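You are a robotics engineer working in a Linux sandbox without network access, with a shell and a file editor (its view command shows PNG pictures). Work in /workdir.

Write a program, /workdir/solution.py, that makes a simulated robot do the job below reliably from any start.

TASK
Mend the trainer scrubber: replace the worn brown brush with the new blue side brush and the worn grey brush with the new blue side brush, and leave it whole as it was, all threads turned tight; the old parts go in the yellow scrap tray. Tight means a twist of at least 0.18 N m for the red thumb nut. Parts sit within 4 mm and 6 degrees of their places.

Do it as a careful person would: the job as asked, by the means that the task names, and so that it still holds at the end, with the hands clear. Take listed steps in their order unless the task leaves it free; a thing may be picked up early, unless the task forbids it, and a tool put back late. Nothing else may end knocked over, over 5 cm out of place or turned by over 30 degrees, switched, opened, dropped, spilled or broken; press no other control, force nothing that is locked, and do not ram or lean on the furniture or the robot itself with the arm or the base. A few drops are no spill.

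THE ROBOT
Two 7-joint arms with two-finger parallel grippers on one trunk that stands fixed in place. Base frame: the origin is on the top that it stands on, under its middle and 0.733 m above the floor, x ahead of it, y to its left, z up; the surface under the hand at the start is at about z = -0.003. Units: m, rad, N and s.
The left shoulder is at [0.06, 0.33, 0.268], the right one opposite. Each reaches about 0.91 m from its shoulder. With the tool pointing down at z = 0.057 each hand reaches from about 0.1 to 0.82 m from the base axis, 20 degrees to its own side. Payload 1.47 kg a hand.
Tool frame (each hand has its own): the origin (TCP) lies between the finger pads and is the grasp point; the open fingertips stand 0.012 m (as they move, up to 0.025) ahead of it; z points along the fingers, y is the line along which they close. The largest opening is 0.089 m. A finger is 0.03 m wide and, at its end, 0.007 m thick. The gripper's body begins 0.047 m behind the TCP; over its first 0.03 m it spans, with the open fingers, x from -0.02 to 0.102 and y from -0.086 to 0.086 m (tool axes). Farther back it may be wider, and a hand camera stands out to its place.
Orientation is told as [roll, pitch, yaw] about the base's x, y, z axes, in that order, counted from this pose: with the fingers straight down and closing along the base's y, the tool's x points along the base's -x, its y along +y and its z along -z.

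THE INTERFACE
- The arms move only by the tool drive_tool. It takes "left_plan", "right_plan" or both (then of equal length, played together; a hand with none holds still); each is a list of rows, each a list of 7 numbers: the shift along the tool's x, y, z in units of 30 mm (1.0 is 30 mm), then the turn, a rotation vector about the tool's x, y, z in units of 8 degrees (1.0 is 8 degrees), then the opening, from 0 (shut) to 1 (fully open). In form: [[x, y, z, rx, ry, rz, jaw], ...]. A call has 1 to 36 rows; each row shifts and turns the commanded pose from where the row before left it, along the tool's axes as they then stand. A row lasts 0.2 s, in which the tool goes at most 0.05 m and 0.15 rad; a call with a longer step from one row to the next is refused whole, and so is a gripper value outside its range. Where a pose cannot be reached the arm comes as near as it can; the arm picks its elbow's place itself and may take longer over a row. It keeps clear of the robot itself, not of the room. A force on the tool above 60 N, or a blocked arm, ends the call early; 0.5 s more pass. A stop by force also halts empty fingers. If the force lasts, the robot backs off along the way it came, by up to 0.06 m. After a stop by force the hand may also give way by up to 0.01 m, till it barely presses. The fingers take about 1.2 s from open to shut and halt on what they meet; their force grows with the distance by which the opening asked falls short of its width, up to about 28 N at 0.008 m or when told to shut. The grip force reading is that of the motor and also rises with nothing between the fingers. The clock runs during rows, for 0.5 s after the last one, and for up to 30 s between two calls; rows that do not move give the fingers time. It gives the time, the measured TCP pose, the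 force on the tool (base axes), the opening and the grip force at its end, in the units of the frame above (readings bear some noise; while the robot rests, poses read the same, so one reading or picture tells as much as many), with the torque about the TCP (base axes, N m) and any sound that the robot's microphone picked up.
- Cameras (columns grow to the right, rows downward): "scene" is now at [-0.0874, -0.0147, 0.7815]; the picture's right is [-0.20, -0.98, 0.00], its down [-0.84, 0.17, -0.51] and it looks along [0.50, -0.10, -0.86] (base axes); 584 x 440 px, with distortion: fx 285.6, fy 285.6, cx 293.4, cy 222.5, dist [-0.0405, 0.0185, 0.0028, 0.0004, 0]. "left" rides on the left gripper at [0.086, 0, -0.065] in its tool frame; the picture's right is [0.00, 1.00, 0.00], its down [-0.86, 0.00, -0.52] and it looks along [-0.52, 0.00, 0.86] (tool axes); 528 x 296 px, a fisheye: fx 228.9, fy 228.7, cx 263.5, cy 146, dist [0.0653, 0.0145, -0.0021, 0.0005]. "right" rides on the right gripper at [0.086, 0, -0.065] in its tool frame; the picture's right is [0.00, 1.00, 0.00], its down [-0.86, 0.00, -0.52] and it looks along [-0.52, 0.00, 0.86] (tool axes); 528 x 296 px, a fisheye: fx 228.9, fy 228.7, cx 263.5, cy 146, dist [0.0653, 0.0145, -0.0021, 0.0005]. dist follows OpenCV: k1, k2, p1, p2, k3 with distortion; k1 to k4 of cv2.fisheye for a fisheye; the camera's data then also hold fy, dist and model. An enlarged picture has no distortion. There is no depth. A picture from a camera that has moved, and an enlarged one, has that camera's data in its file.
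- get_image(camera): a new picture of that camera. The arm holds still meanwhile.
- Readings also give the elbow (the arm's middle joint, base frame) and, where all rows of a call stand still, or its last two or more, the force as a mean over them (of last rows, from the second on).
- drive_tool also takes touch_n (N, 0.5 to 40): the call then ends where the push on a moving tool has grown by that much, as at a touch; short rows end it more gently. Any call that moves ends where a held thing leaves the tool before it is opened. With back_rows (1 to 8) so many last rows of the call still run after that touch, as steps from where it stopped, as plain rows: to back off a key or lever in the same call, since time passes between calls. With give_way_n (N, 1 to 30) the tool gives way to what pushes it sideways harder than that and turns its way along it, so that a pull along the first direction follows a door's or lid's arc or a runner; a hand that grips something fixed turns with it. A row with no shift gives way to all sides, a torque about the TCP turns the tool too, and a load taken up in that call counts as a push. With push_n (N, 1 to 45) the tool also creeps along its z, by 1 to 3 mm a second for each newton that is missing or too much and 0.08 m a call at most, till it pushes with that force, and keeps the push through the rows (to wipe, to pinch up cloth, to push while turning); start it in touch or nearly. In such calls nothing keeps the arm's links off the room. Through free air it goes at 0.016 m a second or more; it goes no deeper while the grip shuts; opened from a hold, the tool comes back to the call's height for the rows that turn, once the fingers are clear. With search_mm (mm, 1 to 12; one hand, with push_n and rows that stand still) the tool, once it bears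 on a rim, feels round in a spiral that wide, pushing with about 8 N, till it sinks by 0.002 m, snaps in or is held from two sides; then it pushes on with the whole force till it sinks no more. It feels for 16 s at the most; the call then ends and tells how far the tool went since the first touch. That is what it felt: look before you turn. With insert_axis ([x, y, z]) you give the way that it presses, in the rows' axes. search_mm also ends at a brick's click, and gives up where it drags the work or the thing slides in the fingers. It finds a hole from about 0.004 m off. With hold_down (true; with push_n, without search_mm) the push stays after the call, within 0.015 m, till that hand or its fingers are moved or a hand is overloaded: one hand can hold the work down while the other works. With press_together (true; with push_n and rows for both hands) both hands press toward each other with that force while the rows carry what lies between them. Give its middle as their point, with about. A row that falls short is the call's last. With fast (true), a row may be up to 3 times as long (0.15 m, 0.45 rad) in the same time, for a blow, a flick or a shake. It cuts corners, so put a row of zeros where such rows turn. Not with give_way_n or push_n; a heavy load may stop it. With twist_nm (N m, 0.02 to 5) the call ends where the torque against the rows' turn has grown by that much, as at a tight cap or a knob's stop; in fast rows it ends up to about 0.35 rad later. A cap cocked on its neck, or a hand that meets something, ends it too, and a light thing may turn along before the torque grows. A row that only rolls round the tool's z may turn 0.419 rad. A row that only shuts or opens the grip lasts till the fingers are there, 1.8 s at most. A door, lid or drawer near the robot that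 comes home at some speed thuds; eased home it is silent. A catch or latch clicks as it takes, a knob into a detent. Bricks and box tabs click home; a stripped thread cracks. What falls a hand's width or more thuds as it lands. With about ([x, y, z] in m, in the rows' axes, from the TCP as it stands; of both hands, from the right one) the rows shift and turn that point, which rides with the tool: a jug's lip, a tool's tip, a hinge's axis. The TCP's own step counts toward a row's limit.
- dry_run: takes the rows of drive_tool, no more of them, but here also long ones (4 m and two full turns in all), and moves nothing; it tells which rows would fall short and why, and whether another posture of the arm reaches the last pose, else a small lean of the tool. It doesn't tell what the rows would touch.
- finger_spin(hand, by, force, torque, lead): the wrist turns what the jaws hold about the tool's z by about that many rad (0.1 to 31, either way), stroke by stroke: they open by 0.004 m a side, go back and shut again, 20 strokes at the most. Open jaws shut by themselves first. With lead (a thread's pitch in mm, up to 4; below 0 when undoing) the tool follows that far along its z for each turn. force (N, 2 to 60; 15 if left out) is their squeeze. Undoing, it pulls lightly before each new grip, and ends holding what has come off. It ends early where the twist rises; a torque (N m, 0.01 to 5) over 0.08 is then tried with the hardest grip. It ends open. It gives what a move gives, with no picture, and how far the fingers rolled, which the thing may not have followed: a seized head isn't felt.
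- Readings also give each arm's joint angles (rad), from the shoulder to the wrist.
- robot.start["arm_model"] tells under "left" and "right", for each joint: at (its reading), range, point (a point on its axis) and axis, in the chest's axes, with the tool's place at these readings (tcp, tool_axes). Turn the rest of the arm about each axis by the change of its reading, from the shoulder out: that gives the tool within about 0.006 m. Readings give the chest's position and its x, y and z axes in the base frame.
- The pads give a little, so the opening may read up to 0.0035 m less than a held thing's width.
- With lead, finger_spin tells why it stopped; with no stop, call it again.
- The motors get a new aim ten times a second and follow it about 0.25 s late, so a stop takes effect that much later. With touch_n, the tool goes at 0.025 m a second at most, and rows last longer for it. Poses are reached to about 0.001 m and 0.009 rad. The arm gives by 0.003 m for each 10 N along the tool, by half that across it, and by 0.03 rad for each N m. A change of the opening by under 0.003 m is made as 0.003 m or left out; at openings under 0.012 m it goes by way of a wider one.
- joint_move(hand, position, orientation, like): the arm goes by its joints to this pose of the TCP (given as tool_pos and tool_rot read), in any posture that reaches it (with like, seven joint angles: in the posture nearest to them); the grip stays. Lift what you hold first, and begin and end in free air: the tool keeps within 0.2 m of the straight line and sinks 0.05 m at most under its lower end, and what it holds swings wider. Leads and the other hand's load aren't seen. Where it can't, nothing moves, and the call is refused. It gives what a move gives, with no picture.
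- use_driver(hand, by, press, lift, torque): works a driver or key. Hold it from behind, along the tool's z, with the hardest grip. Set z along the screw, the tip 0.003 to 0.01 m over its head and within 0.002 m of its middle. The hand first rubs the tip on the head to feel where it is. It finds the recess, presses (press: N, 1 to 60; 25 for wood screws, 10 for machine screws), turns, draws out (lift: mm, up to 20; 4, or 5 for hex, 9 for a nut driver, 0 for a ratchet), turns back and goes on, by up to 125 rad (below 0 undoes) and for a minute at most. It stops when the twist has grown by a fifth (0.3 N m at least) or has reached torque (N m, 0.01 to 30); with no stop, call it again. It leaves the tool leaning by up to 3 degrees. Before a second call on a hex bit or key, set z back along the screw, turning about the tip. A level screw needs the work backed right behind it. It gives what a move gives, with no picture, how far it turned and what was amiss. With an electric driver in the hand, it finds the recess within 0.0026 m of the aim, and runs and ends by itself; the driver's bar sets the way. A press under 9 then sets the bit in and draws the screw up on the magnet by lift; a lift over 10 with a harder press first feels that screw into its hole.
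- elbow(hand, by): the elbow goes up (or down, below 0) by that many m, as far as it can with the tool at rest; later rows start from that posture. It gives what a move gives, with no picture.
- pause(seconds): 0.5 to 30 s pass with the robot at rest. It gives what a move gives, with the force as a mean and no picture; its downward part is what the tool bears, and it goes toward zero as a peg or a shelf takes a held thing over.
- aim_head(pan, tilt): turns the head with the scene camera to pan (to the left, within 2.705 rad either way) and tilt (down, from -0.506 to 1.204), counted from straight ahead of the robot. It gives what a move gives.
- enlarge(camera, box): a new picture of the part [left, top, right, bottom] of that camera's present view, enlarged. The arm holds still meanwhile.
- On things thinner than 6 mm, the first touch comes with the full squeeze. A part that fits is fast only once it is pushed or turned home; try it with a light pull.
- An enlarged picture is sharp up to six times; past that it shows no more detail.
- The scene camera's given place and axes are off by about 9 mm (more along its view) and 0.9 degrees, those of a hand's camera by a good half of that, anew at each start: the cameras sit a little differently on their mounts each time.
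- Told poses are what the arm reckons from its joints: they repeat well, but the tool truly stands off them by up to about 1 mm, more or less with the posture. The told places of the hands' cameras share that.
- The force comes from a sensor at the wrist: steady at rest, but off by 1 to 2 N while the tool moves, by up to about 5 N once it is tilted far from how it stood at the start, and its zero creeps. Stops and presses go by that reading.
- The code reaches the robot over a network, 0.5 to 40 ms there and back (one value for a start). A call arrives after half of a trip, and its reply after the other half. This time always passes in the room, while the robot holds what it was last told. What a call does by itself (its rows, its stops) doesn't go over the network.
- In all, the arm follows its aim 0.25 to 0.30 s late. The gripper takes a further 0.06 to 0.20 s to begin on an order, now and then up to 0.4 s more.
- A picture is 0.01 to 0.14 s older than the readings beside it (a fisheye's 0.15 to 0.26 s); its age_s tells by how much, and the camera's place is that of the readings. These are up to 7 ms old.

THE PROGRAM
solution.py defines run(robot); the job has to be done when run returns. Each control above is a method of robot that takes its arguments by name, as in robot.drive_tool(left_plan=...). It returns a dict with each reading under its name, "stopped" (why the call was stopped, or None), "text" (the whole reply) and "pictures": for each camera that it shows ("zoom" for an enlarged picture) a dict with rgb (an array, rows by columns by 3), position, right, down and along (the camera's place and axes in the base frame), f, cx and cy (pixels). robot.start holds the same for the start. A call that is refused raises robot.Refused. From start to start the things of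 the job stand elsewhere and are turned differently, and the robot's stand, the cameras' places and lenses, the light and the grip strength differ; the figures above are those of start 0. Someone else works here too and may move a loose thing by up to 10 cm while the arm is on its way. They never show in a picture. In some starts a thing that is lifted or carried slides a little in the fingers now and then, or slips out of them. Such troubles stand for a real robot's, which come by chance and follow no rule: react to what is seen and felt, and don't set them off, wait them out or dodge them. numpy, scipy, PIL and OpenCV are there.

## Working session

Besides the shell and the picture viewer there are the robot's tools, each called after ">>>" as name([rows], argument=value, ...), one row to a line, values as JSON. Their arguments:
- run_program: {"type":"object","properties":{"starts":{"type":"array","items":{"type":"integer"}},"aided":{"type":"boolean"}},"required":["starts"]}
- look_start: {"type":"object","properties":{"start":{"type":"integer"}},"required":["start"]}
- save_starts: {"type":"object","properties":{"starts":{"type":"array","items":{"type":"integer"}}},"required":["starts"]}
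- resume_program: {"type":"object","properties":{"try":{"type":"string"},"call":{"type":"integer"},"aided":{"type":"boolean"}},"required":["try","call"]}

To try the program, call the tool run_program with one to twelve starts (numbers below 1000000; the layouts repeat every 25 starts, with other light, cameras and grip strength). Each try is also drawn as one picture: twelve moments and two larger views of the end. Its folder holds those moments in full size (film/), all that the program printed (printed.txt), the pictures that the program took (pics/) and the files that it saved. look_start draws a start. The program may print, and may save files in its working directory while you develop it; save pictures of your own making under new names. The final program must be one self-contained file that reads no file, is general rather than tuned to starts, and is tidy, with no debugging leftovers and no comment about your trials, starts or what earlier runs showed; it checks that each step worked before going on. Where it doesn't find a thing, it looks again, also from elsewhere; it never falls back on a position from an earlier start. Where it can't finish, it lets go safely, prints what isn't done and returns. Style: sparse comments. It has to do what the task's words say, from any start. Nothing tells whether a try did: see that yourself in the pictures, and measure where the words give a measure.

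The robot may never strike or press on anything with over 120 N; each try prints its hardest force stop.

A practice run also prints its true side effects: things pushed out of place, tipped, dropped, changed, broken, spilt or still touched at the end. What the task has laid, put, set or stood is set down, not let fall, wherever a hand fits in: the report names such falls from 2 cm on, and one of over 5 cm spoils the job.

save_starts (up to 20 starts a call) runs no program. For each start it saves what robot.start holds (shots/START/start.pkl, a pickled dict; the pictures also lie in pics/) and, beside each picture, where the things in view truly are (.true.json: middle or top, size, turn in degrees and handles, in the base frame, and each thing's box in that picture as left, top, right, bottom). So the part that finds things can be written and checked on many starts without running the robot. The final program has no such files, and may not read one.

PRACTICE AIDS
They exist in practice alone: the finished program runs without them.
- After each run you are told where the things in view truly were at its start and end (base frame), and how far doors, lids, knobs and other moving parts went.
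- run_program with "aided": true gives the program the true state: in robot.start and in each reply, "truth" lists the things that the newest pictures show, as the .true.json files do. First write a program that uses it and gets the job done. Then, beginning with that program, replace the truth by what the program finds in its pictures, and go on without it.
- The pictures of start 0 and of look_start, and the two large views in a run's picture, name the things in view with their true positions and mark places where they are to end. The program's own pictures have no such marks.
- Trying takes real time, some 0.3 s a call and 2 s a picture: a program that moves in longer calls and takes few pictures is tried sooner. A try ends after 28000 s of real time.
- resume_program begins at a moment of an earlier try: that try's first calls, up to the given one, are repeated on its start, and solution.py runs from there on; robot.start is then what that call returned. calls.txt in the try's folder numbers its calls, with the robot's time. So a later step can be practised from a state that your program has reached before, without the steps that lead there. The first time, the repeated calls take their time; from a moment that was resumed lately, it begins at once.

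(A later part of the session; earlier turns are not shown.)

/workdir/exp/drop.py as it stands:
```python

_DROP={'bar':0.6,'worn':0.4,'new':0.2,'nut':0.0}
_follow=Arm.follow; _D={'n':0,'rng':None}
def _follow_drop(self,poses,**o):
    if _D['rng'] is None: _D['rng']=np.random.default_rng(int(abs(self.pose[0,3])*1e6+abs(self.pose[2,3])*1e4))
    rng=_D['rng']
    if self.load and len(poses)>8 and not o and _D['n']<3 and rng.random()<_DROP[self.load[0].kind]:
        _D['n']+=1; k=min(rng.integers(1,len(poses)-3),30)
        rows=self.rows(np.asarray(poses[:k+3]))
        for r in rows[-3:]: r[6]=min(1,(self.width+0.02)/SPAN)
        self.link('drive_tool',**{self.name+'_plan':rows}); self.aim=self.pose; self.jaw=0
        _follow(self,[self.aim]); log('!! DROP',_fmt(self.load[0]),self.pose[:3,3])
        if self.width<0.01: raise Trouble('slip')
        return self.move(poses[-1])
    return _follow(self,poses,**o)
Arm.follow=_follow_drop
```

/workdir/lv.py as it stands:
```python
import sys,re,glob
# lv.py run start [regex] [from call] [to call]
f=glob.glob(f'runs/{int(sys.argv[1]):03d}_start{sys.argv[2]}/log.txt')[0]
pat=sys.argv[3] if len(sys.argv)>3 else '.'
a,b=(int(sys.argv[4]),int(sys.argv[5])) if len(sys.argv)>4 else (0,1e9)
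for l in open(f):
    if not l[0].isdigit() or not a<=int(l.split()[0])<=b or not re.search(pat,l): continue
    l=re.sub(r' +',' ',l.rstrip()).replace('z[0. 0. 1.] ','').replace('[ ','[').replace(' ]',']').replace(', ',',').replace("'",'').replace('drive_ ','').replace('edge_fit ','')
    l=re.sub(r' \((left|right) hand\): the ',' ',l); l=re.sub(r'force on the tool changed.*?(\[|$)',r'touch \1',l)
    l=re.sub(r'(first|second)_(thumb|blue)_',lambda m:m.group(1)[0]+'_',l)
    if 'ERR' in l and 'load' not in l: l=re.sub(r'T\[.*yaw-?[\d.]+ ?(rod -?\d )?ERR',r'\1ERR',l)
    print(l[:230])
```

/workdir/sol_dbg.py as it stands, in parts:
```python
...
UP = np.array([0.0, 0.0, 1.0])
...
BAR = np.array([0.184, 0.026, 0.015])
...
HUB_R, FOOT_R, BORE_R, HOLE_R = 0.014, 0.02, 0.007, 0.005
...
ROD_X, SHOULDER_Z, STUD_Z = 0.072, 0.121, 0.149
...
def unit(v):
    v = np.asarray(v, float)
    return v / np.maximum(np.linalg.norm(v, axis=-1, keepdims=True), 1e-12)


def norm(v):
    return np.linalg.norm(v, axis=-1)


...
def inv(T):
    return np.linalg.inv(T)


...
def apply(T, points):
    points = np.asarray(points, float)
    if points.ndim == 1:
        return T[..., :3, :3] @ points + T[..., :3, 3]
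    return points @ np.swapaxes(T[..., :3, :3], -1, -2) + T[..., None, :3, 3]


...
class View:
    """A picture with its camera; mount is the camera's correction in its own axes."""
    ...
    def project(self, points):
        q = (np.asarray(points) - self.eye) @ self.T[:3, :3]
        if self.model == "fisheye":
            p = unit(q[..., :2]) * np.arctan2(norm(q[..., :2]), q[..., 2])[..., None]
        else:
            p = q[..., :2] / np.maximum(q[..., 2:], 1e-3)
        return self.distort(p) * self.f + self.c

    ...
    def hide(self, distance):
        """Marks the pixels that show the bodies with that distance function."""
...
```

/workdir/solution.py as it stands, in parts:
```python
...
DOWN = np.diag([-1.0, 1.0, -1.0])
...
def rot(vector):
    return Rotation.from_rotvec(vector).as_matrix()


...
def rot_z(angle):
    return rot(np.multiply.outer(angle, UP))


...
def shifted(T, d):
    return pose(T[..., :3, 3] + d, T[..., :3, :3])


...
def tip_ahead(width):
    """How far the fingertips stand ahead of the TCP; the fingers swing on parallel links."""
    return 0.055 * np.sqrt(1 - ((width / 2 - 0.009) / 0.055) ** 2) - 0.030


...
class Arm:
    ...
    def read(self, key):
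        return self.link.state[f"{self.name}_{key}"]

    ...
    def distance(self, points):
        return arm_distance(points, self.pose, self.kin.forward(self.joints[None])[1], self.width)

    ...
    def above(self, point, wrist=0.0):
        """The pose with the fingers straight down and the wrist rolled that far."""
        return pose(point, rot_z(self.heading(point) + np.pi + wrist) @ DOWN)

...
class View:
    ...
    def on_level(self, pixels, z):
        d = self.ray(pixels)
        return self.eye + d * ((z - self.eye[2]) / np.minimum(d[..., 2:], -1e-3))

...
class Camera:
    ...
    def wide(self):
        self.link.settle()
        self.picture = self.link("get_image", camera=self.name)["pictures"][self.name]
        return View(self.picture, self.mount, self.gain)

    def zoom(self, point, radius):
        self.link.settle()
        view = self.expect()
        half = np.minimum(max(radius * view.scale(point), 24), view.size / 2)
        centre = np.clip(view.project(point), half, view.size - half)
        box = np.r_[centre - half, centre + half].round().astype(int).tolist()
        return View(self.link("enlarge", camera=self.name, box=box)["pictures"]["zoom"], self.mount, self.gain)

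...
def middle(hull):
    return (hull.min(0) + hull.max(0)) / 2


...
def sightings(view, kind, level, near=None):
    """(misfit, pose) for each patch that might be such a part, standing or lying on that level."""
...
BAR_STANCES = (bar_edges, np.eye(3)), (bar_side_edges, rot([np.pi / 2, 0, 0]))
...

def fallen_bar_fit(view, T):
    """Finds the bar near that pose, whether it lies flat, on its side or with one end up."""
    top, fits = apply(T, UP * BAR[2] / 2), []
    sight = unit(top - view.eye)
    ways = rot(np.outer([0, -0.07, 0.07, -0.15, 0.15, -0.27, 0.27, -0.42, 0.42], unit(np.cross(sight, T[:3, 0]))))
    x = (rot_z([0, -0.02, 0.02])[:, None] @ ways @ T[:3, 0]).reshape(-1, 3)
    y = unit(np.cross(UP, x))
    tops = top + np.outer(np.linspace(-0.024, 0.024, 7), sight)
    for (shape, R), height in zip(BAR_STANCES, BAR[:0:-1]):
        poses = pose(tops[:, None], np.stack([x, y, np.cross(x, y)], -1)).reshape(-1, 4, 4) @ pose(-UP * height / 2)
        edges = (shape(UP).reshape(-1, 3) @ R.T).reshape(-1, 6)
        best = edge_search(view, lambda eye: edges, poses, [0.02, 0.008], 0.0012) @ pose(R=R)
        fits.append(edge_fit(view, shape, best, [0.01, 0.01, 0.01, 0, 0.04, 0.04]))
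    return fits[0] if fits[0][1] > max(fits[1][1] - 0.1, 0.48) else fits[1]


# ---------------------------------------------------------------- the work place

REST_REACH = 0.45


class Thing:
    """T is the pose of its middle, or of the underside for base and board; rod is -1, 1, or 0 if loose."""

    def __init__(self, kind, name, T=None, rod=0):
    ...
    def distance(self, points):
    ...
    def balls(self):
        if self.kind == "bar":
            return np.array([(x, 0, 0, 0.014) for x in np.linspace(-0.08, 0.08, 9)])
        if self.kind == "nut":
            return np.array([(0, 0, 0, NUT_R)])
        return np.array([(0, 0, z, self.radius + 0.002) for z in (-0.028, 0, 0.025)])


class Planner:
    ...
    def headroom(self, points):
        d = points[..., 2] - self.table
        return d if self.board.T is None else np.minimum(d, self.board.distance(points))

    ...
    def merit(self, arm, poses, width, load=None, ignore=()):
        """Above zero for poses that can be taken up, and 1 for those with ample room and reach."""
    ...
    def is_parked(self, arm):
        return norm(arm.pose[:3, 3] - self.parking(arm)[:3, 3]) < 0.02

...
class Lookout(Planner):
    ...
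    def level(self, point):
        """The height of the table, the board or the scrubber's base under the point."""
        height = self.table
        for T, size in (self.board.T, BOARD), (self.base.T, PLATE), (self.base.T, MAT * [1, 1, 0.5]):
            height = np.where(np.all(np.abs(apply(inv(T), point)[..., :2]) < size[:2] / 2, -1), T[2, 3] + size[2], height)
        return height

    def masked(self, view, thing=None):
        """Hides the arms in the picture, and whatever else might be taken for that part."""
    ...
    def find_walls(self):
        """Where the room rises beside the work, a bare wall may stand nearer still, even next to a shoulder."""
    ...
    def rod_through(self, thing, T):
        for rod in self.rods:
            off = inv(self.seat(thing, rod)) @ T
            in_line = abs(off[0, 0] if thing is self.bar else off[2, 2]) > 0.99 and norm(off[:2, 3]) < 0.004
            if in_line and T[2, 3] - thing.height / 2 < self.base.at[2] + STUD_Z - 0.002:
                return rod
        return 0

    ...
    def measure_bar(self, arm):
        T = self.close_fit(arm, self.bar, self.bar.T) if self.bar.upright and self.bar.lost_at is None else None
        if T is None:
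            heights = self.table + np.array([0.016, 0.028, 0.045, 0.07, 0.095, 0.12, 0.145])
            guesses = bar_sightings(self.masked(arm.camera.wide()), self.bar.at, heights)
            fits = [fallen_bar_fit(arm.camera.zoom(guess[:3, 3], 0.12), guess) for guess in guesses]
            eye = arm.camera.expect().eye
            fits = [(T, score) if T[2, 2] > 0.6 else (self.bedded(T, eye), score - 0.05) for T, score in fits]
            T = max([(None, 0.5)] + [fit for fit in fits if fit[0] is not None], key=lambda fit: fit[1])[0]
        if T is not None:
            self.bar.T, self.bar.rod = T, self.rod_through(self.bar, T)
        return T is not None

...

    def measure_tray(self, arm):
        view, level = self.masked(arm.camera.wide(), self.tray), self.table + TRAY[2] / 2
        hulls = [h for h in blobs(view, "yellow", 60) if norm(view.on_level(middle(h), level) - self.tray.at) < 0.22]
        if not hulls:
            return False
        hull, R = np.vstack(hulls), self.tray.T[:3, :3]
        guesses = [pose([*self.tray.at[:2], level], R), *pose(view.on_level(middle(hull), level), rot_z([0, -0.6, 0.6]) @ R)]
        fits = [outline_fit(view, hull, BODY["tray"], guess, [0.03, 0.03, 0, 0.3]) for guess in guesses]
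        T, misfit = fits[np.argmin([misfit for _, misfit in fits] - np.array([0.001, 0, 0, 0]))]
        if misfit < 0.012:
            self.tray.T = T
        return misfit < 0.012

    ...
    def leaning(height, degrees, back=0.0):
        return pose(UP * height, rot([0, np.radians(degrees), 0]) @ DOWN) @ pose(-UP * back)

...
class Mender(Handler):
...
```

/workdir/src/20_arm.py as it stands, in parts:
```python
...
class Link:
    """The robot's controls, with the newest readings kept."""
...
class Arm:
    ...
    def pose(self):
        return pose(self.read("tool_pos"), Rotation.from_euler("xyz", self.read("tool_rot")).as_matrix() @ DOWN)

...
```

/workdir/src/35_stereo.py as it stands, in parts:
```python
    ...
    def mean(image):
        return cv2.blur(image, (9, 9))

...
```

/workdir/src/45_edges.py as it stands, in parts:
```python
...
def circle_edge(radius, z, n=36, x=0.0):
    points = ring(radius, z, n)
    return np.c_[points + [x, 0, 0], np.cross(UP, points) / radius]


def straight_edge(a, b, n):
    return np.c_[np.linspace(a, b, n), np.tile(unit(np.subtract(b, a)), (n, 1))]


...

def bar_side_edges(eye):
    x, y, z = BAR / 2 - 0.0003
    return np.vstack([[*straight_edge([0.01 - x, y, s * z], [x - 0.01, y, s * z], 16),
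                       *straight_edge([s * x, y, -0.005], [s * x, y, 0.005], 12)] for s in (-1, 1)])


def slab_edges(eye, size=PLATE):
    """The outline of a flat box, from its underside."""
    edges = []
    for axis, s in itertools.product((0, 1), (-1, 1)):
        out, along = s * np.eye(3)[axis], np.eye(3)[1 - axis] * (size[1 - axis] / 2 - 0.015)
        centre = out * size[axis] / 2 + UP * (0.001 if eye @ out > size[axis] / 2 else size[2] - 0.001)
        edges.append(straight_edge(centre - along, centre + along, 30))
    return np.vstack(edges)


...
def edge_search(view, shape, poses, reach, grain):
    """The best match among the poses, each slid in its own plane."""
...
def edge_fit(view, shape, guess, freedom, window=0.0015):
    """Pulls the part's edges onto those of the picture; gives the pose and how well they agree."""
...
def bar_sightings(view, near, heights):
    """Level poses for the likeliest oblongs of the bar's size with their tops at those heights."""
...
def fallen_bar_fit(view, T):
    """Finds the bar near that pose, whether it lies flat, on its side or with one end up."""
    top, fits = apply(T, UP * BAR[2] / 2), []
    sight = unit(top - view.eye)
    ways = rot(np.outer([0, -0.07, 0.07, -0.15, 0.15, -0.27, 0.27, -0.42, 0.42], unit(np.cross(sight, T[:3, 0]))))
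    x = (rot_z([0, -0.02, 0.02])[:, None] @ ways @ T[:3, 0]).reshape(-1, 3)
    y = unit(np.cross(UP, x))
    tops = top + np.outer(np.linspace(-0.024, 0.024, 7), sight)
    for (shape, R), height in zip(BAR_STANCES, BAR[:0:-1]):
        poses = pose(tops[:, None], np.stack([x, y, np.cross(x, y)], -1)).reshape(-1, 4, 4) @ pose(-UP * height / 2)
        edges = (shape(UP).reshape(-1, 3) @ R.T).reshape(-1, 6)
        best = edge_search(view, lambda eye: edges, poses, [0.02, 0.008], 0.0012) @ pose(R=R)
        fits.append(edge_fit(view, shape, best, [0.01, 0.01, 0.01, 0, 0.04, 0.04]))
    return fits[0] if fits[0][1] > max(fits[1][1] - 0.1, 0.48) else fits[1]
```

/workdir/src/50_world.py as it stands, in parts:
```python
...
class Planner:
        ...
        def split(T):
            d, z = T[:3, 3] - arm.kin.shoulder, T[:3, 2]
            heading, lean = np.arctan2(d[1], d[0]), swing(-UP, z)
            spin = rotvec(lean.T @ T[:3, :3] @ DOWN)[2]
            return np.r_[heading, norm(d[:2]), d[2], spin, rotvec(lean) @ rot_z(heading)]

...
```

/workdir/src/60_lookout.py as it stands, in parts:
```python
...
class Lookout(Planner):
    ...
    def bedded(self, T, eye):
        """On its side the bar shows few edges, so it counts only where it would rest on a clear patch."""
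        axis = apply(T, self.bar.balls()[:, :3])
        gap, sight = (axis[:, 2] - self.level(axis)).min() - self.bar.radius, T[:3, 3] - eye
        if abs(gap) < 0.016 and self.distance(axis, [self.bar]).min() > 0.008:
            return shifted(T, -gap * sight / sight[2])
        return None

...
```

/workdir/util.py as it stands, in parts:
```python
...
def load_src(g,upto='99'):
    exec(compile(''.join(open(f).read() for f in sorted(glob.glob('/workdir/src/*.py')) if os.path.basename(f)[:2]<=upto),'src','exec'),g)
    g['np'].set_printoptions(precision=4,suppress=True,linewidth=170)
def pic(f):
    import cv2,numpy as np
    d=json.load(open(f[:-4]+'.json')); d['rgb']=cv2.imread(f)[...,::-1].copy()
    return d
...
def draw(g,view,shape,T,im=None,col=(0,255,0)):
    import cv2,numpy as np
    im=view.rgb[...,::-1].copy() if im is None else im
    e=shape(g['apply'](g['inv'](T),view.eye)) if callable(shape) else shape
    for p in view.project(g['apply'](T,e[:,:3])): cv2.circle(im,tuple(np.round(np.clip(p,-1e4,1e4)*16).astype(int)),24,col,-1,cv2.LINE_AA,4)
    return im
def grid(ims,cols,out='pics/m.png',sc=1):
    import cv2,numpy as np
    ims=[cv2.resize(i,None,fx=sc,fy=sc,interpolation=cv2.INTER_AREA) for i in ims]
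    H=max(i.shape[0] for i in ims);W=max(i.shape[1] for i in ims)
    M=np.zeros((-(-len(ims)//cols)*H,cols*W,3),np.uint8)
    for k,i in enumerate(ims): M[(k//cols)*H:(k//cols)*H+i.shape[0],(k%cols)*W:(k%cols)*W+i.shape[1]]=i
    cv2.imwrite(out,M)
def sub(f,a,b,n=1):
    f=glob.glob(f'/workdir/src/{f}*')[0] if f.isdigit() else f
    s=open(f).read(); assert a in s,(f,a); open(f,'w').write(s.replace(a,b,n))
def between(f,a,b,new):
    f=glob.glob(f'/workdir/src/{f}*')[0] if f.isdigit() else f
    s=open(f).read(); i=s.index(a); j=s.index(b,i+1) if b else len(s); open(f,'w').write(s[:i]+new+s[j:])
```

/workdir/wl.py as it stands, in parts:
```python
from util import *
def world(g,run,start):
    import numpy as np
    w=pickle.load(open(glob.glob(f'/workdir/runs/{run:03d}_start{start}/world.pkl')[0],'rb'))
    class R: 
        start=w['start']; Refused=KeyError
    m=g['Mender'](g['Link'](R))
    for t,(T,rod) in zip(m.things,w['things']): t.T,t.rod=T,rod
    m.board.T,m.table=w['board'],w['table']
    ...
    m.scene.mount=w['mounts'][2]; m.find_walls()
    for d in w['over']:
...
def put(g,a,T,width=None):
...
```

```bash
cd /workdir; cat > /tmp/e.py <<'E'
from util import *
between('45','''def bar_side_edges(eye):''','''def slab_edges''','''def bar_side_edges(eye):
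    x, y, z = BAR / 2 - 0.0003
    edges = []
    for s in (-1, 1):
        edges += [straight_edge([0.01 - x, y, s * z], [x - 0.01, y, s * z], 16),
                  straight_edge([s * x, y - 0.002, -0.005], [s * x, y - 0.002, 0.005], 10)]
        if s * unit(eye)[2] > 0.2:
            edges += [straight_edge([0.01 - x, -y, s * z], [x - 0.01, -y, s * z], 16),
                      *(circle_edge(HOLE_R, s * z, 16, end * ROD_X) for end in (-1, 1))]
    return np.vstack(edges)


''')
between('45','''        edges = (shape(UP).reshape(-1, 3) @ R.T).reshape(-1, 6)''','''        fits.append(edge_fit(view, shape, best''','''        edges = (shape(apply(inv(T), view.eye) @ R).reshape(-1, 3) @ R.T).reshape(-1, 6)
        best = edge_search(view, lambda eye: edges, poses, [0.02, 0.012], 0.0012) @ pose(R=R)
''')
E
PYTHONPATH=. python /tmp/e.py
cat > t_b.py <<'E'
from wl import *
load_src(globals())
import sys
from multiprocessing import Pool
m=world(globals(),28,16); d='runs/028_start16/pics/'
fs=sorted(glob.glob(d+'*.png'),key=lambda f:int(os.path.basename(f).split('_')[0]))
i0=[i for i,f in enumerate(fs) if int(os.path.basename(f).split('_')[0])>530][0]
jobs=[i for i in range(i0,i0+75) if 'zoom' not in fs[i] and 'scene' not in fs[i] and all('zoom' in f for f in fs[i+1:i+4])][:8]
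def job(i):
    a=m.arms['right' in fs[i]]; v=View(pic(fs[i]),a.camera.mount,a.camera.gain)
    tool=v.told@inv(a.camera.on_tool); put(globals(),a,tool,0.088); v.hide(a.distance)
    G=bar_sightings(v,apply(tool,UP*0.22),m.table + np.array([0.016, 0.028, 0.045, 0.07, 0.095, 0.12, 0.145]))
    Z=[View(pic(f),a.camera.mount,a.camera.gain) for f in fs[i+1:i+4]]; out=[]; im0=None
    for g in G:
        z=min(Z,key=lambda z:norm(z.project(g[:3,3])-z.size/2)); z=z if norm(z.project(g[:3,3])-z.size/2)<60 else v
        T,sc=fallen_bar_fit(z,g); B=T if T[2,2]>0.6 else m.bedded(T,v.eye)
        out.append((T[:3,3].round(3).tolist(),round(float(T[2,2]),1),round(float(sc),2),B is not None))
        if im0 is None: im0=z.rgb[...,::-1].copy(); draw(globals(),z,bar_edges if T[2,2]>0.6 else bar_side_edges,T,im0,(0,255,0))
    print(fs[i][-13:-4],out,flush=True); return cv2.resize(im0,(400,400))
with Pool(4) as p: ims=p.map(job,jobs)
grid(ims[:6],3,sc=0.8)
E
nproc; timeout 570 python t_b.py
```

```text
2
547_right [([0.483, -0.303, 0.009], -0.0, 0.58, True), ([0.468, -0.041, 0.023], 0.0, 0.4, False), ([0.288, -0.322, 0.142], 0.9, 0.54, True)]
559_right [([0.5, -0.281, 0.011], -0.0, 0.72, True), ([0.503, -0.082, 0.055], -0.0, 0.35, True), ([0.493, -0.157, 0.11], -0.0, 0.29, False)]
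540_right [([0.647, 0.138, 0.132], -0.0, 0.38, False), ([0.657, 0.219, 0.015], 0.0, 0.35, True), ([0.525, -0.023, 0.062], -0.0, 0.42, False)]
532_right [([0.458, -0.018, 0.072], 0.0, 0.32, True), ([0.019, 0.03, 0.121], 0.0, 0.49, False), ([0.143, -0.228, 0.127], -0.0, 0.29, False)]
565_right [([0.498, -0.286, -0.004], -0.0, 0.44, False), ([0.501, -0.081, 0.061], -0.0, 0.38, False), ([0.5, -0.157, 0.124], 0.0, 0.36, False)]
576_right [([0.501, -0.279, 0.012], -0.0, 0.73, True), ([0.502, -0.079, 0.061], 0.0, 0.38, False), ([0.502, -0.156, 0.123], 0.0, 0.36, False)]
582_right [([0.495, -0.282, -0.012], 0.0, 0.44, False), ([0.502, -0.081, 0.062], -0.0, 0.37, False), ([0.387, -0.352, 0.125], -0.0, 0.3, False)]
594_right [([0.5, -0.285, -0.008], 0.0, 0.5, False), ([0.503, -0.078, 0.061], -0.0, 0.4, False), ([0.503, -0.161, 0.131], 0.0, 0.37, False)]
```

View /workdir/pics/m.png

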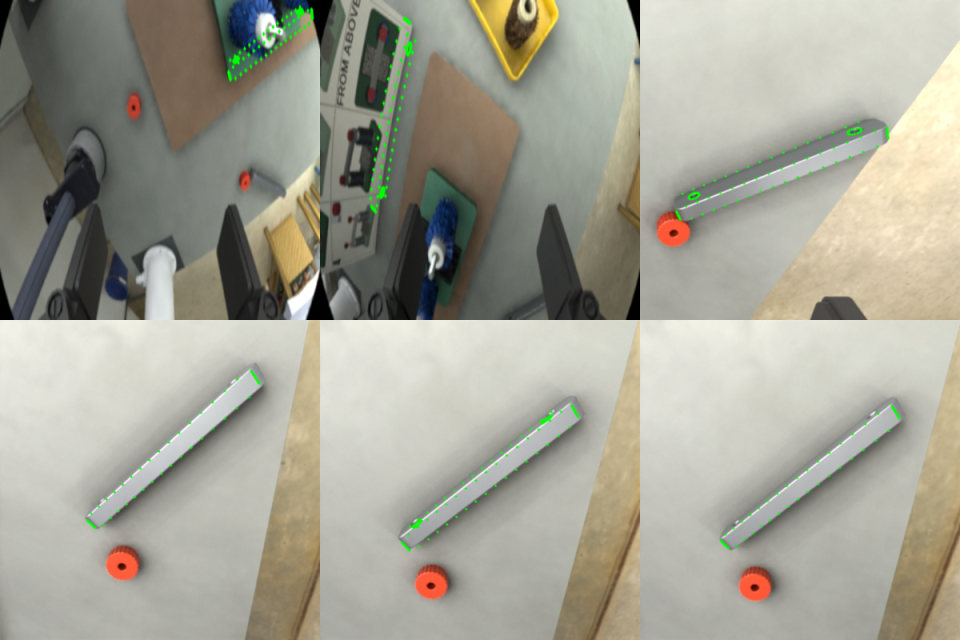

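```bash
cd /workdir; cat > /tmp/e.py <<'E'
from util import *
between('45','''def fallen_bar_fit(view, T):''',None,'''def fallen_bar_fit(view, T):
    """Finds the bar near that pose, whether it lies flat or with one end up."""
    top = apply(T, UP * BAR[2] / 2)
    sight = unit(top - view.eye)
    ways = rot(np.outer([0, -0.07, 0.07, -0.15, 0.15, -0.27, 0.27, -0.42, 0.42], unit(np.cross(sight, T[:3, 0]))))
    x = (rot_z([0, -0.02, 0.02])[:, None] @ ways @ T[:3, 0]).reshape(-1, 3)
    y = unit(np.cross(UP, x))
    tops = top + np.outer(np.linspace(-0.024, 0.024, 7), sight)
    poses = pose(tops[:, None], np.stack([x, y, np.cross(x, y)], -1)).reshape(-1, 4, 4) @ pose(-UP * BAR[2] / 2)
    T = edge_search(view, bar_edges, poses, [0.02, 0.008], 0.0012)
    return edge_fit(view, bar_edges, T, [0.01, 0.01, 0.01, 0, 0.04, 0.04])


def sideways_bar_fit(view, T, level):
    """Finds the bar standing on its side on that level, in line with that pose."""
    top = view.on_level(view.project(apply(T, UP * BAR[2] / 2)), level + BAR[1])
    T, R = pose(top - UP * BAR[1] / 2, T[:3, :3]), BAR_STANCES[1][1]
    edges = (bar_side_edges(apply(inv(T), view.eye) @ R).reshape(-1, 3) @ R.T).reshape(-1, 6)
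    poses = [T @ pose(R=rot([0, pitch, yaw])) for pitch in (0, -0.07, 0.07) for yaw in np.linspace(-0.06, 0.06, 7)]
    T = edge_search(view, lambda eye: edges, poses, [0.02, 0.015], 0.0012) @ pose(R=R)
    return edge_fit(view, bar_side_edges, T, [0.01, 0.001, 0.01, 0, 0.04, 0.01])


''')
between('60','''            guesses = bar_sightings(''','''    def measure_tray(''','''            fits = []
            for guess in bar_sightings(self.masked(arm.camera.wide()), self.bar.at, heights):
                view = arm.camera.zoom(guess[:3, 3], 0.12)
                fits += [fallen_bar_fit(view, guess), sideways_bar_fit(view, guess, self.level(guess[:3, 3]))]
            T = max([(None, 0.5)] + [fit for fit in fits if self.bar_can_rest(fit[0])], key=lambda fit: fit[1])[0]
        if T is not None:
            self.bar.T, self.bar.rod = T, self.rod_through(self.bar, T)
        return T is not None

    def bar_can_rest(self, T):
        axis = apply(T, self.bar.balls()[:, :3])
        room = min(self.distance(axis, [self.bar, *self.rods.values()]).min(), self.headroom(axis).min())
        return -0.012 < room < 0.025 if T[2, 2] > 0.6 else room > 0.004

''')
E
PYTHONPATH=. python /tmp/e.py
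python - <<'E'
s=open('t_b.py').read()
s=s.replace("T,sc=fallen_bar_fit(z,g); B=T if T[2,2]>0.6 else m.bedded(T,v.eye)","F=[fallen_bar_fit(z,g),sideways_bar_fit(z,g,m.level(g[:3,3]))]; T,sc=max(F,key=lambda f:f[1])")
s=s.replace("out.append((T[:3,3].round(3).tolist(),round(float(T[2,2]),1),round(float(sc),2),B is not None))","out+=[(T[:3,3].round(3).tolist(),round(float(T[2,2]),1),round(float(sc),2),int(m.bar_can_rest(T))) for T,sc in F if sc>0.38]")
open('t_b.py','w').write(s.replace('Pool(4)','Pool(2)'))
E
timeout 570 python t_b.py;  cat src/*.py exp/dbg.py exp/drop.py > solution.py; python -c "import solution"; rm -f log.txt
```

```text
540_right [([0.651, 0.19, 0.052], 1.0, 0.39, 1), ([0.534, -0.022, 0.069], -0.0, 0.44, 1)]
532_right []
559_right [([0.503, -0.284, 0.013], -0.0, 0.75, 1)]
547_right [([0.485, -0.302, 0.013], -0.0, 0.57, 1), ([0.27, -0.335, 0.131], 0.9, 0.53, 0)]
565_right [([0.503, -0.284, 0.012], -0.0, 0.52, 1)]
576_right [([0.504, -0.282, 0.013], -0.0, 0.74, 1)]
582_right [([0.504, -0.282, 0.012], -0.0, 0.54, 1)]
594_right [([0.507, -0.286, 0.012], -0.0, 0.46, 1)]
```

```bash
cd /workdir; sed -i 's/if s \* unit(eye)\[2\] > 0.2:/if s * unit(eye)[2] > 0.42:/' src/45_edges.py; cat src/*.py exp/dbg.py exp/drop.py > solution.py; python -c "import solution"; rm -f log.txt; timeout 500 python t_b.py | tail -5
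```

```text
559_right [([0.503, -0.284, 0.013], -0.0, 0.75, 1)]
576_right [([0.504, -0.282, 0.013], -0.0, 0.74, 1)]
565_right [([0.503, -0.284, 0.012], -0.0, 0.75, 1)]
582_right [([0.504, -0.282, 0.012], -0.0, 0.75, 1)]
594_right [([0.504, -0.282, 0.013], -0.0, 0.75, 1)]
```

>>> run_program(starts=[16], aided=true)

```text
start 16: the program ran to its end; ended at 1005 s after 616 calls; force stops 0; side effects: worn brush2 was dropped, not set down; picture: runs/029_start16/film.png
truly, at the start (base frame, m): trainer scrubber base middle [0.487, 0.014, 0.086], turned 1.0 degrees; silver tie bar middle [0.487, 0.014, 0.14], turned 1.0 degrees; blue side brush middle [0.278, -0.128, 0.05], turned -127.0 degrees; blue side brush middle [0.319, 0.034, 0.062], turned -173.0 degrees; red thumb nut middle [0.415, 0.013, 0.159], turned -49.0 degrees; red thumb nut middle [0.559, 0.016, 0.157], turned 153.0 degrees; worn brown brush middle [0.415, 0.013, 0.08], turned 1.0 degrees; worn grey brush middle [0.559, 0.016, 0.08], turned 1.0 degrees; scrap tray top [0.877, 0.03, 0.004], turned -20.0 degrees; scrubber leaflet middle [0.534, 0.305, 0.133], turned 0.0 degrees
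truly, at the end (base frame, m): trainer scrubber base middle [0.488, 0.014, 0.086], turned 1.0 degrees; silver tie bar middle [0.487, 0.014, 0.14], turned 1.0 degrees; blue side brush middle [0.415, 0.012, 0.08], turned -96.0 degrees; blue side brush middle [0.56, 0.016, 0.08], turned 94.0 degrees; red thumb nut middle [0.416, 0.012, 0.156], turned 100.0 degrees; red thumb nut middle [0.56, 0.016, 0.156], turned 61.0 degrees; worn brown brush middle [0.845, -0.029, 0.054], turned 28.0 degrees; worn grey brush middle [0.876, 0.031, 0.029], turned 107.0 degrees; scrap tray top [0.877, 0.03, 0.004], turned -20.0 degrees; scrubber leaflet middle [0.534, 0.305, 0.133], turned 0.0 degrees
The scrubber is mended.
```

```bash
cd /workdir; cat > mkres.py <<'E'
import sys,pickle,base64,glob
run,start,code=sys.argv[1:4]
w=pickle.load(open(f'runs/{int(run):03d}_start{start}/world.pkl','rb')); del w['start'],w['over']
s=''.join(open(f).read() for f in sorted(glob.glob('src/*.py'))+['exp/dbg.py'])
s+='''
import base64
def run(robot):
    w=pickle.loads(base64.b64decode(%r))
    m=Mender(Link(robot))
    for t,(T,rod) in zip(m.things,w['things']): t.T,t.rod=T,rod
    m.board.T,m.table=w['board'],w['table']
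    m.clutter=None if w['clutter'] is None else cKDTree(w['clutter'])
    for a,h,M in zip(m.arms,w['rest'],w['mounts']): a.rest_heading=h; a.camera.mount=M
    m.scene.mount=w['mounts'][2]; m.find_walls()
%s
'''%(base64.b64encode(pickle.dumps(w)),'\n'.join('    '+l for l in code.split('\n')))
open('solution.py','w').write(s)
E
sed -n 73,98p src/30_view.py; sed -n '/^class Link/,/^class /p' src/20_arm.py | head -30
```

```text
class Camera:
    def __init__(self, link, name, arm=None):
        self.link, self.name, self.arm = link, name, arm
        self.mount = np.eye(4)
        self.picture = link.state["pictures"][name]
        self.balance(self.picture)
        if arm:
            self.on_tool = inv(arm.pose) @ View(self.picture).told

    def balance(self, picture):
        """Takes the commonest hue, that of the grey table and walls, for neutral."""
        rgb = cv2.blur(np.asarray(picture["rgb"], np.float32), (5, 5))[::3, ::3].reshape(-1, 3)
        rgb = np.log(rgb[(rgb.min(1) > 35) & (rgb.max(1) < 240)])
        chroma = rgb - rgb.mean(1, keepdims=True)
        cast = np.median(chroma, 0)
        for _ in range(8):
            cast = np.average(chroma, 0, np.exp(-(norm(chroma - cast) / 0.07) ** 2) + 1e-9)
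        self.gain = np.exp(-cast)

    def expect(self, T=None):
        """The camera's geometry as it stands, or with the tool at T."""
        view = View(self.picture, self.mount, self.gain)
        if self.arm:
            view.T = (self.arm.pose if T is None else T) @ self.on_tool @ self.mount
        return view

class Link:
    """The robot's controls, with the newest readings kept."""

    def __init__(self, robot):
        self.robot, self.state, self.at_rest = robot, dict(robot.start), True

    def __call__(self, control, **arguments):
        try:
            reply = getattr(self.robot, control)(**arguments)
        except self.robot.Refused as refusal:
            raise Trouble(f"{control} was refused: {refusal}")
        if "clock" in reply:
            self.state.update(reply)
        self.at_rest = control in ("pause", "get_image", "enlarge")
        return reply

    def settle(self):
        if not self.at_rest:
            self("pause", seconds=0.6)


class Arm:
```

```bash
cd /workdir; python - <<'E'
s=open('mkres.py').read()
s=s.replace("del w['start'],w['over']","""del w['over']; w['start'].pop('truth',0)
import numpy as np,zlib
for p in w['start']['pictures'].values():
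    a=np.array(p['rgb']); f=a.reshape(-1,3); f=f[np.ptp(f.astype(int),axis=1)<25]; a[:]=np.median(f,0); p['rgb']=a""")
s=s.replace("import base64\ndef","import base64,zlib\ndef").replace("base64.b64decode(%r))","zlib.decompress(base64.b64decode(%r)))").replace("b64encode(pickle.dumps(w))","b64encode(zlib.compress(pickle.dumps(w)))")
s=s.replace("    m=Mender(Link(robot))\n","    class R: start=w['start']\n    m=Mender(Link(R)); m.link.robot=robot; m.link('pause',seconds=0.5)\n    for a in m.arms: a.aim=a.pose; a.jaw=a.width\n")
open('mkres.py','w').write(s)
E
python mkres.py 28 16 "
for t,p in zip(m.nuts+m.worn,([.168,.01,.008],[.40,-.24,.008],[.841,-.012,.054],[.874,.085,.054])): t.T,t.rod=pose(p),0
for t,r in zip(m.new,(-1,1)): t.T,t.rod=m.seat(t,r),r
m.bar.rod=0; m.bar.T=pose([.485,-.30,.013],rot_z(2.35)@rot([np.pi/2,0,0]))
m.persist(m.put_on,m.bar,1)"; ls -la solution.py
```

```text
-rw-r--r-- 1 agent agent 121448 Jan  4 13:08 solution.py
```

>>> resume_program(try="028_start16", call=472, aided=true)

```text
start 16: the program ran to its end; ended at 842 s after 64 calls; force stops 0; side effects: none; picture: runs/030_start16/film.png
truly, at the start (base frame, m): trainer scrubber base middle [0.487, 0.014, 0.086], turned 1.0 degrees; silver tie bar middle [0.487, 0.014, 0.14], turned 1.0 degrees; blue side brush middle [0.278, -0.128, 0.05], turned -127.0 degrees; blue side brush middle [0.319, 0.034, 0.062], turned -173.0 degrees; red thumb nut middle [0.415, 0.013, 0.159], turned -49.0 degrees; red thumb nut middle [0.559, 0.016, 0.157], turned 153.0 degrees; worn brown brush middle [0.415, 0.013, 0.08], turned 1.0 degrees; worn grey brush middle [0.559, 0.016, 0.08], turned 1.0 degrees; scrap tray top [0.877, 0.03, 0.004], turned -20.0 degrees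; scrubber leaflet middle [0.534, 0.305, 0.133], turned 0.0 degrees
truly, at the end (base frame, m): trainer scrubber base middle [0.487, 0.014, 0.086], turned 1.0 degrees; silver tie bar middle [0.487, 0.015, 0.14], turned 1.0 degrees; blue side brush middle [0.415, 0.012, 0.08], turned 121.0 degrees; blue side brush middle [0.559, 0.016, 0.08], turned 157.0 degrees; red thumb nut middle [0.168, 0.01, 0.008], turned 147.0 degrees; red thumb nut middle [0.394, -0.247, 0.008], turned 71.0 degrees; worn brown brush middle [0.841, -0.012, 0.054], turned 20.0 degrees; worn grey brush middle [0.874, 0.085, 0.054], turned 85.0 degrees; scrap tray top [0.877, 0.03, 0.004], turned -20.0 degrees; scrubber work board middle [0.477, 0.024, 0.006], turned 1.0 degrees; scrubber leaflet middle [0.534, 0.305, 0.133], turned 0.0 degrees
```

```bash
cd /workdir; python lv.py 30 16 'tip_over|measure =|touch_n|!!' | cut -c1-170 | head -12; python mkres.py 26 43 "
for t,p in zip(m.nuts+m.worn,([.29,-.02,.011],[.266,.018,.011],[.801,-.042,.045],[.846,.049,.045])): t.T,t.rod=pose(p),0
for t,r in zip(m.new,(-1,1)): t.T,t.rod=m.seat(t,r),r
m.nuts[0].lost_at=np.array([.28,0,.15]); m.search(m.nuts[0])
m.persist(m.screw_on,m.nuts[0],-1)"
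```

```text
1 747s > tip_over tie_bar
10 767s . r {touch_n: 4} [0.4863,-0.3035,0.0405] F [-0.5,0.0,0.4] T [-0.01,-0.11,0.01] w 0.0485 j [0.41,0.937]
12 770s . r {touch_n: 6} [0.4864,-0.3032,0.0584] F [-0.4,0.0,-1.5] T [-0.02,-0.09,0.01] w 0.0148 j [0.426,0.904]
13 772s . r {touch_n: 8} [0.505,-0.2827,0.0479] F [-2.6,-0.5,0.4] T [0.22,-0.48,0.18] w 0.0148 j [0.295,1.312]
14 775s . r {touch_n: 3} [0.5057,-0.2827,0.0343] F [-2.6,-0.5,2.1] T [0.28,-0.4,0.17] w 0.0148 j [0.288,1.318] row 9 touch 
34 808s . r {touch_n: 4} [0.4884,-0.2983,0.0241] F [-0.5,-0.3,0.5] T [0.03,-0.1,0.01] w 0.0464 j [0.248,0.855]
36 811s . r {touch_n: 10} [0.4879,-0.2992,0.0479] F [-0.6,-0.1,-1.4] T [0.0,-0.11,0.01] w 0.026 j [0.258,0.838]
47 823s . r {touch_n: 4} [0.4869,0.0156,0.1773] F [-0.8,-0.1,-1.3] T [-0.01,-0.13,0.02] w 0.026 j [0.59,0.792]
48 824s . r {touch_n: 11} [0.4872,0.0153,0.1662] F [-0.8,-0.4,-1.1] T [0.03,-0.15,0.0] w 0.026 j [0.585,0.798]
49 826s . r {touch_n: 7} [0.4876,0.0154,0.158] F [-0.7,-0.2,-1.4] T [0.01,-0.13,0.02] w 0.026 j [0.578,0.801] row 9 touch 
54 831s !! put_on the tie bar does not sit in its place
```

>>> resume_program(try="026_start43", call=455, aided=true)

```text
start 43: the program ran to its end; ended at 877 s after 105 calls; force stops 0; side effects: none; picture: runs/031_start43/film.png
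truly, at the start (base frame, m): trainer scrubber base middle [0.465, 0.018, 0.077], turned 0.0 degrees; silver tie bar middle [0.465, 0.018, 0.131], turned 0.0 degrees; blue side brush middle [0.249, -0.122, 0.041], turned 116.0 degrees; blue side brush middle [0.468, -0.076, 0.053], turned -72.0 degrees; red thumb nut middle [0.393, 0.018, 0.147], turned 0.0 degrees; red thumb nut middle [0.537, 0.018, 0.149], turned -72.0 degrees; worn brown brush middle [0.393, 0.018, 0.071], turned 0.0 degrees; worn grey brush middle [0.537, 0.018, 0.071], turned 0.0 degrees; scrap tray top [0.835, 0.001, -0.005], turned -13.0 degrees; scrubber leaflet middle [0.55, 0.295, 0.123], turned -5.0 degrees; scrubber work board middle [0.455, 0.028, -0.003], turned 0.0 degrees
truly, at the end (base frame, m): trainer scrubber base middle [0.465, 0.019, 0.077], turned 0.0 degrees; silver tie bar middle [0.464, 0.018, 0.131], turned 0.0 degrees; blue side brush middle [0.393, 0.02, 0.071], turned 144.0 degrees; blue side brush middle [0.536, 0.018, 0.071], turned -37.0 degrees; red thumb nut middle [0.393, 0.019, 0.147], turned -60.0 degrees; red thumb nut middle [0.266, 0.018, 0.011], turned 114.0 degrees; worn brown brush middle [0.801, -0.042, 0.045], turned -73.0 degrees; worn grey brush middle [0.846, 0.049, 0.045], turned 78.0 degrees; scrubber work board middle [0.455, 0.029, -0.003], turned 0.0 degrees; scrubber leaflet middle [0.55, 0.295, 0.123], turned -5.0 degrees
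```

```bash
cd /workdir; python lv.py 31 43 'tip_over|measure =|touch_n|!!' | cut -c1-170 | head -16
```

```text
6 686s > tip_over f_nut
14 701s . l {touch_n: 4} [0.2888,-0.0184,0.0465] F [0.4,-0.6,0.4] T [0.09,0.05,0.0] w 0.0475 j [-0.031,-1.74]
16 704s . l {touch_n: 6} [0.2894,-0.0192,0.0654] F [0.3,-0.4,0.1] T [0.06,0.03,-0.01] w 0.0171 j [-0.028,-1.737]
17 706s . l {touch_n: 8} [0.3007,-0.0461,0.0537] F [0.9,-0.9,0.6] T [0.01,0.04,0.05] w 0.0171 j [-0.01,-1.662]
18 709s . l {touch_n: 3} [0.3012,-0.046,0.0402] F [0.9,-0.9,1.3] T [0.01,0.05,0.04] w 0.0171 j [-0.042,-1.674] row 10 touch 
35 734s . l {touch_n: 4} [0.2964,-0.0368,0.0268] F [0.3,-0.5,0.6] T [0.06,0.03,-0.01] w 0.0524 j [-0.058,-0.684]
37 737s . l {touch_n: 10} [0.2961,-0.0369,0.0514] F [0.2,-0.6,0.0] T [0.08,0.01,-0.01] w 0.0312 j [-0.058,-0.675]
47 746s . l {touch_n: 4} [0.393,0.0181,0.1788] F [0.4,-0.2,0.4] T [0.03,0.04,-0.01] w 0.0312 j [-0.11,-0.044]
48 748s . l {touch_n: 4} [0.3927,0.0182,0.1746] F [-0.2,-0.3,0.5] T [0.1,0.02,-0.01] w 0.0312 j [-0.108,-0.044] row 4 touch 
52 755s . l {touch_n: 4} [0.3921,0.0189,0.171] F [0.3,-0.6,0.9] T [0.09,-0.03,-0.02] w 0.0308 j [-0.101,-0.045] row 3 touch 
68 773s . l {touch_n: 4} [0.3928,0.018,0.173] F [0.1,-0.4,0.6] T [0.05,0.01,0.0] w 0.0521 j [0.08,2.15]
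```

```bash
cd /workdir; rm -rf src_bak_031; cp -r src src_bak_031; cat src/*.py > solution.py; cat > lint.py <<'E'
import ast,re,collections
s=open('solution.py').read(); t=ast.parse(s)
words=collections.Counter(re.findall(r'\w+',s))
for n in ast.walk(t):
    if isinstance(n,(ast.FunctionDef,ast.ClassDef)) and words[n.name]<2 and not n.name.startswith('__'): print('unused def',n.name)
    if isinstance(n,ast.Attribute) and isinstance(n.ctx,ast.Store) and not any(isinstance(m,ast.Attribute) and m.attr==n.attr and isinstance(m.ctx,ast.Load) for m in ast.walk(t)): print('unused attr',n.attr)
    if isinstance(n,ast.FunctionDef):
        st={m.id for m in ast.walk(n) if isinstance(m,ast.Name) and isinstance(m.ctx,ast.Store)}|{a.arg for a in n.args.args}
        ld={m.id for m in ast.walk(n) if isinstance(m,ast.Name) and isinstance(m.ctx,ast.Load)}
        if st-ld-{'_','self'}: print('unused local',n.name,st-ld-{'_','self'})
for n in t.body:
    if isinstance(n,(ast.Assign,)):
        for m in ast.walk(n):
            if isinstance(m,ast.Name) and isinstance(m.ctx,ast.Store) and words[m.id]<2: print('unused const',m.id)
    if isinstance(n,(ast.Import,ast.ImportFrom)):
        for a in n.names:
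            if words[a.asname or a.name]<2: print('unused import',a.name)
import builtins
defined={m.id for m in ast.walk(t) if isinstance(m,ast.Name) and isinstance(m.ctx,ast.Store)}|{m.name for m in ast.walk(t) if isinstance(m,(ast.FunctionDef,ast.ClassDef,ast.ExceptHandler))}|{m.arg for m in ast.walk(t) if isinstance(m,ast.arg)}|{m.asname or m.name for m in ast.walk(t) if isinstance(m,ast.alias)}|set(dir(builtins))
print('undefined',{m.id for m in ast.walk(t) if isinstance(m,ast.Name)}-defined)
for i,l in enumerate(s.split('\n')):
    if len(l)>120: print(i+1,len(l),l.strip())
E
python lint.py
```

```text
unused local bar_edges {'eye'}
unused def run
undefined set()
487 121 match = (mean(moved * greys[0]) - m * level) / (spread * np.sqrt(np.maximum(mean(moved ** 2) - m * m, 1e-4)))
907 133 return pose(arm.kin.shoulder + turn @ [REST_REACH - 0.8 * arm.rest_rise, 0, 0.2 + arm.rest_rise], turn @ rot_z(np.pi) @ DOWN)
1111 122 height = np.where(np.all(np.abs(apply(inv(T), point)[..., :2]) < size[:2] / 2, -1), T[2, 3] + size[2], height)
1116 122 rivals = {"nut": ["nut"], "new": ["new"], "worn": ["worn", "new"], "tray": ["worn"]}.get(thing and thing.kind, [])
1237 121 options = arm.above(centre, wrist + np.array([0, 0.6, -0.6] if offset[0] else [0])) @ pose(-np.array(offset))
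1357 121 found = [s for view in views for s in sightings(view, thing.kind, self.table + 0.006 * (thing is not self.tray))]
1481 125 guesses = [pose([*self.tray.at[:2], level], R), *pose(view.on_level(middle(hull), level), rot_z([0, -0.6, 0.6]) @ R)]
1501 122 slid = edge_fit(view, shape, edge_search(view, shape, poses, [0.01, 0.001], 0.0007), freedom * [9, 1, 9, 1, 1, 1])
1529 122 heights = 0.002 + 0.015 * np.abs(np.sin(np.radians(leans))) + 0.012 * np.cos(np.radians(leans)) - thing.height / 2
1530 122 return [(0.3 * (degrees != 0) + abs(degrees) / 100, leaning(height, degrees, tip_ahead(2 * thing.radius) - 0.012))
1810 148 beside = [[0, 0.035, -0.01], [0, -0.035, -0.01]] if thing is self.bar else [[-0.055, 0, -0.01], [-0.03, 0.05, -0.01], [-0.03, -0.05, -0.01]]
1818 122 legs = (max(rise[2] - 0.023, 0.008), 0.003, 4), (0.008, 0.004, 11), (-0.01, 0.002, 4 if thing in self.nuts else 7)
1883 133 return self.merit(arm, poses, 0.05).min() - abs(norm((nut.at - arm.kin.shoulder)[:2]) - 0.45) - 0.1 * self.is_parked(arm)
2008 125 steps += [(f"put the {worn.name} in the tray", self.scrap, worn), (f"fit the {new.name}", self.put_on, new, rod)]
```

```bash
cd /workdir; cat > /tmp/e.py <<'E'
from util import *
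s=open('src/35_stereo.py').read(); i=s.index('match = (mean'); ind=s[s.rfind('\n',0,i)+1:i]
sub('35','match = (mean(moved * greys[0]) - m * level) / (spread * np.sqrt(np.maximum(mean(moved ** 2) - m * m, 1e-4)))',
 'moved_spread = np.sqrt(np.maximum(mean(moved ** 2) - m * m, 1e-4))\n'+ind+'match = (mean(moved * greys[0]) - m * level) / (spread * moved_spread)')
sub('50','''        return pose(arm.kin.shoulder + turn @ [REST_REACH - 0.8 * arm.rest_rise, 0, 0.2 + arm.rest_rise], turn @ rot_z(np.pi) @ DOWN)''',
'''        offset = [REST_REACH - 0.8 * arm.rest_rise, 0, 0.2 + arm.rest_rise]
        return pose(arm.kin.shoulder + turn @ offset, turn @ rot_z(np.pi) @ DOWN)''')
sub('60','''            height = np.where(np.all(np.abs(apply(inv(T), point)[..., :2]) < size[:2] / 2, -1), T[2, 3] + size[2], height)''',
'''            over = np.all(np.abs(apply(inv(T), point)[..., :2]) < size[:2] / 2, -1)
            height = np.where(over, T[2, 3] + size[2], height)''')
sub('60','''"tray": ["worn"]}.get(thing and thing.kind, [])''','''"tray": ["worn"]}
        rivals = rivals.get(thing and thing.kind, [])''')
sub('60','''            options = arm.above(centre, wrist + np.array([0, 0.6, -0.6] if offset[0] else [0])) @ pose(-np.array(offset))''',
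'''            wrists = wrist + np.array([0, 0.6, -0.6] if offset[0] else [0])
            options = arm.above(centre, wrists) @ pose(-np.array(offset))''')
sub('60','''        found = [s for view in views for s in sightings(view, thing.kind, self.table + 0.006 * (thing is not self.tray))]''',
'''        level = self.table + 0.006 * (thing is not self.tray)
        found = [s for view in views for s in sightings(view, thing.kind, level)]''')
sub('60','''R), *pose(view.on_level(middle(hull), level), rot_z''','''R),
                   *pose(view.on_level(middle(hull), level), rot_z''')
sub('60','''        slid = edge_fit(view, shape, edge_search(view, shape, poses, [0.01, 0.001], 0.0007), freedom * [9, 1, 9, 1, 1, 1])''',
'''        guess = edge_search(view, shape, poses, [0.01, 0.001], 0.0007)
        slid = edge_fit(view, shape, guess, freedom * [9, 1, 9, 1, 1, 1])''')
sub('70','''        heights = 0.002 + 0.015 * np.abs(np.sin(np.radians(leans))) + 0.012 * np.cos(np.radians(leans)) - thing.height / 2
        return [(0.3 * (degrees != 0) + abs(degrees) / 100, leaning(height, degrees, tip_ahead(2 * thing.radius) - 0.012))''',
'''        angles, back = np.radians(leans), tip_ahead(2 * thing.radius) - 0.012
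        heights = 0.002 + 0.015 * np.abs(np.sin(angles)) + 0.012 * np.cos(angles) - thing.height / 2
        return [(0.3 * (degrees != 0) + abs(degrees) / 100, leaning(height, degrees, back))''')
sub('70','''        beside = [[0, 0.035, -0.01], [0, -0.035, -0.01]] if thing is self.bar else [[-0.055, 0, -0.01], [-0.03, 0.05, -0.01], [-0.03, -0.05, -0.01]]
        beside = shifted(tool, rise) @ pose(beside)''',
'''        offsets = [(0, 0.035), (0, -0.035)] if thing is self.bar else [(-0.055, 0), (-0.03, 0.05), (-0.03, -0.05)]
        beside = shifted(tool, rise) @ pose([(x, y, -0.01) for x, y in offsets])''')
sub('70','''        legs = (max(rise[2] - 0.023, 0.008), 0.003, 4), (0.008, 0.004, 11), (-0.01, 0.002, 4 if thing in self.nuts else 7)''',
'''        legs = [(max(rise[2] - 0.023, 0.008), 0.003, 4), (0.008, 0.004, 11),
                (-0.01, 0.002, 4 if thing in self.nuts else 7)]''')
sub('80','''            return self.merit(arm, poses, 0.05).min() - abs(norm((nut.at - arm.kin.shoulder)[:2]) - 0.45) - 0.1 * self.is_parked(arm)''',
'''            stretch = norm((nut.at - arm.kin.shoulder)[:2])
            return self.merit(arm, poses, 0.05).min() - abs(stretch - 0.45) - 0.1 * self.is_parked(arm)''')
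sub('80','''self.scrap, worn), (f"fit''','''self.scrap, worn),
                      (f"fit''')
E
PYTHONPATH=. python /tmp/e.py; cat src/*.py > solution.py; python lint.py; python -c "import solution"; grep -n "#" solution.py | cut -c1-150; md5sum solution.py
```

```text
unused local bar_edges {'eye'}
unused def run
undefined set()
16:# Sizes of the parts. Heights on the scrubber count from its underside.
37:# ---------------------------------------------------------------- geometry
132:# ---------------------------------------------------------------- arms
329:# ---------------------------------------------------------------- pictures
530:        # The bar mirrors the nut, more faintly.
577:        # Something in front may hide a piece of the outline.
637:# Edges of the parts, as rows of a point and its tangent, for an eye given in the part's axes.
848:# ---------------------------------------------------------------- the work place
963:            # An upper arm that leans back may be swung to either side.
1023:        # Loose things may have been moved, so longer ways go over them all.
1082:# ---------------------------------------------------------------- finding things
1520:# ---------------------------------------------------------------- carrying things
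1536:        # The lower corners of the fingertips stay just above the part's underside.
1571:        # The table surely spans whatever stands on it.
1826:        # Once it is over the stud, a part may rub on its way down.
1881:# ---------------------------------------------------------------- the job
d6094fbf806c9a501bd706826a3a71d3  solution.py
```

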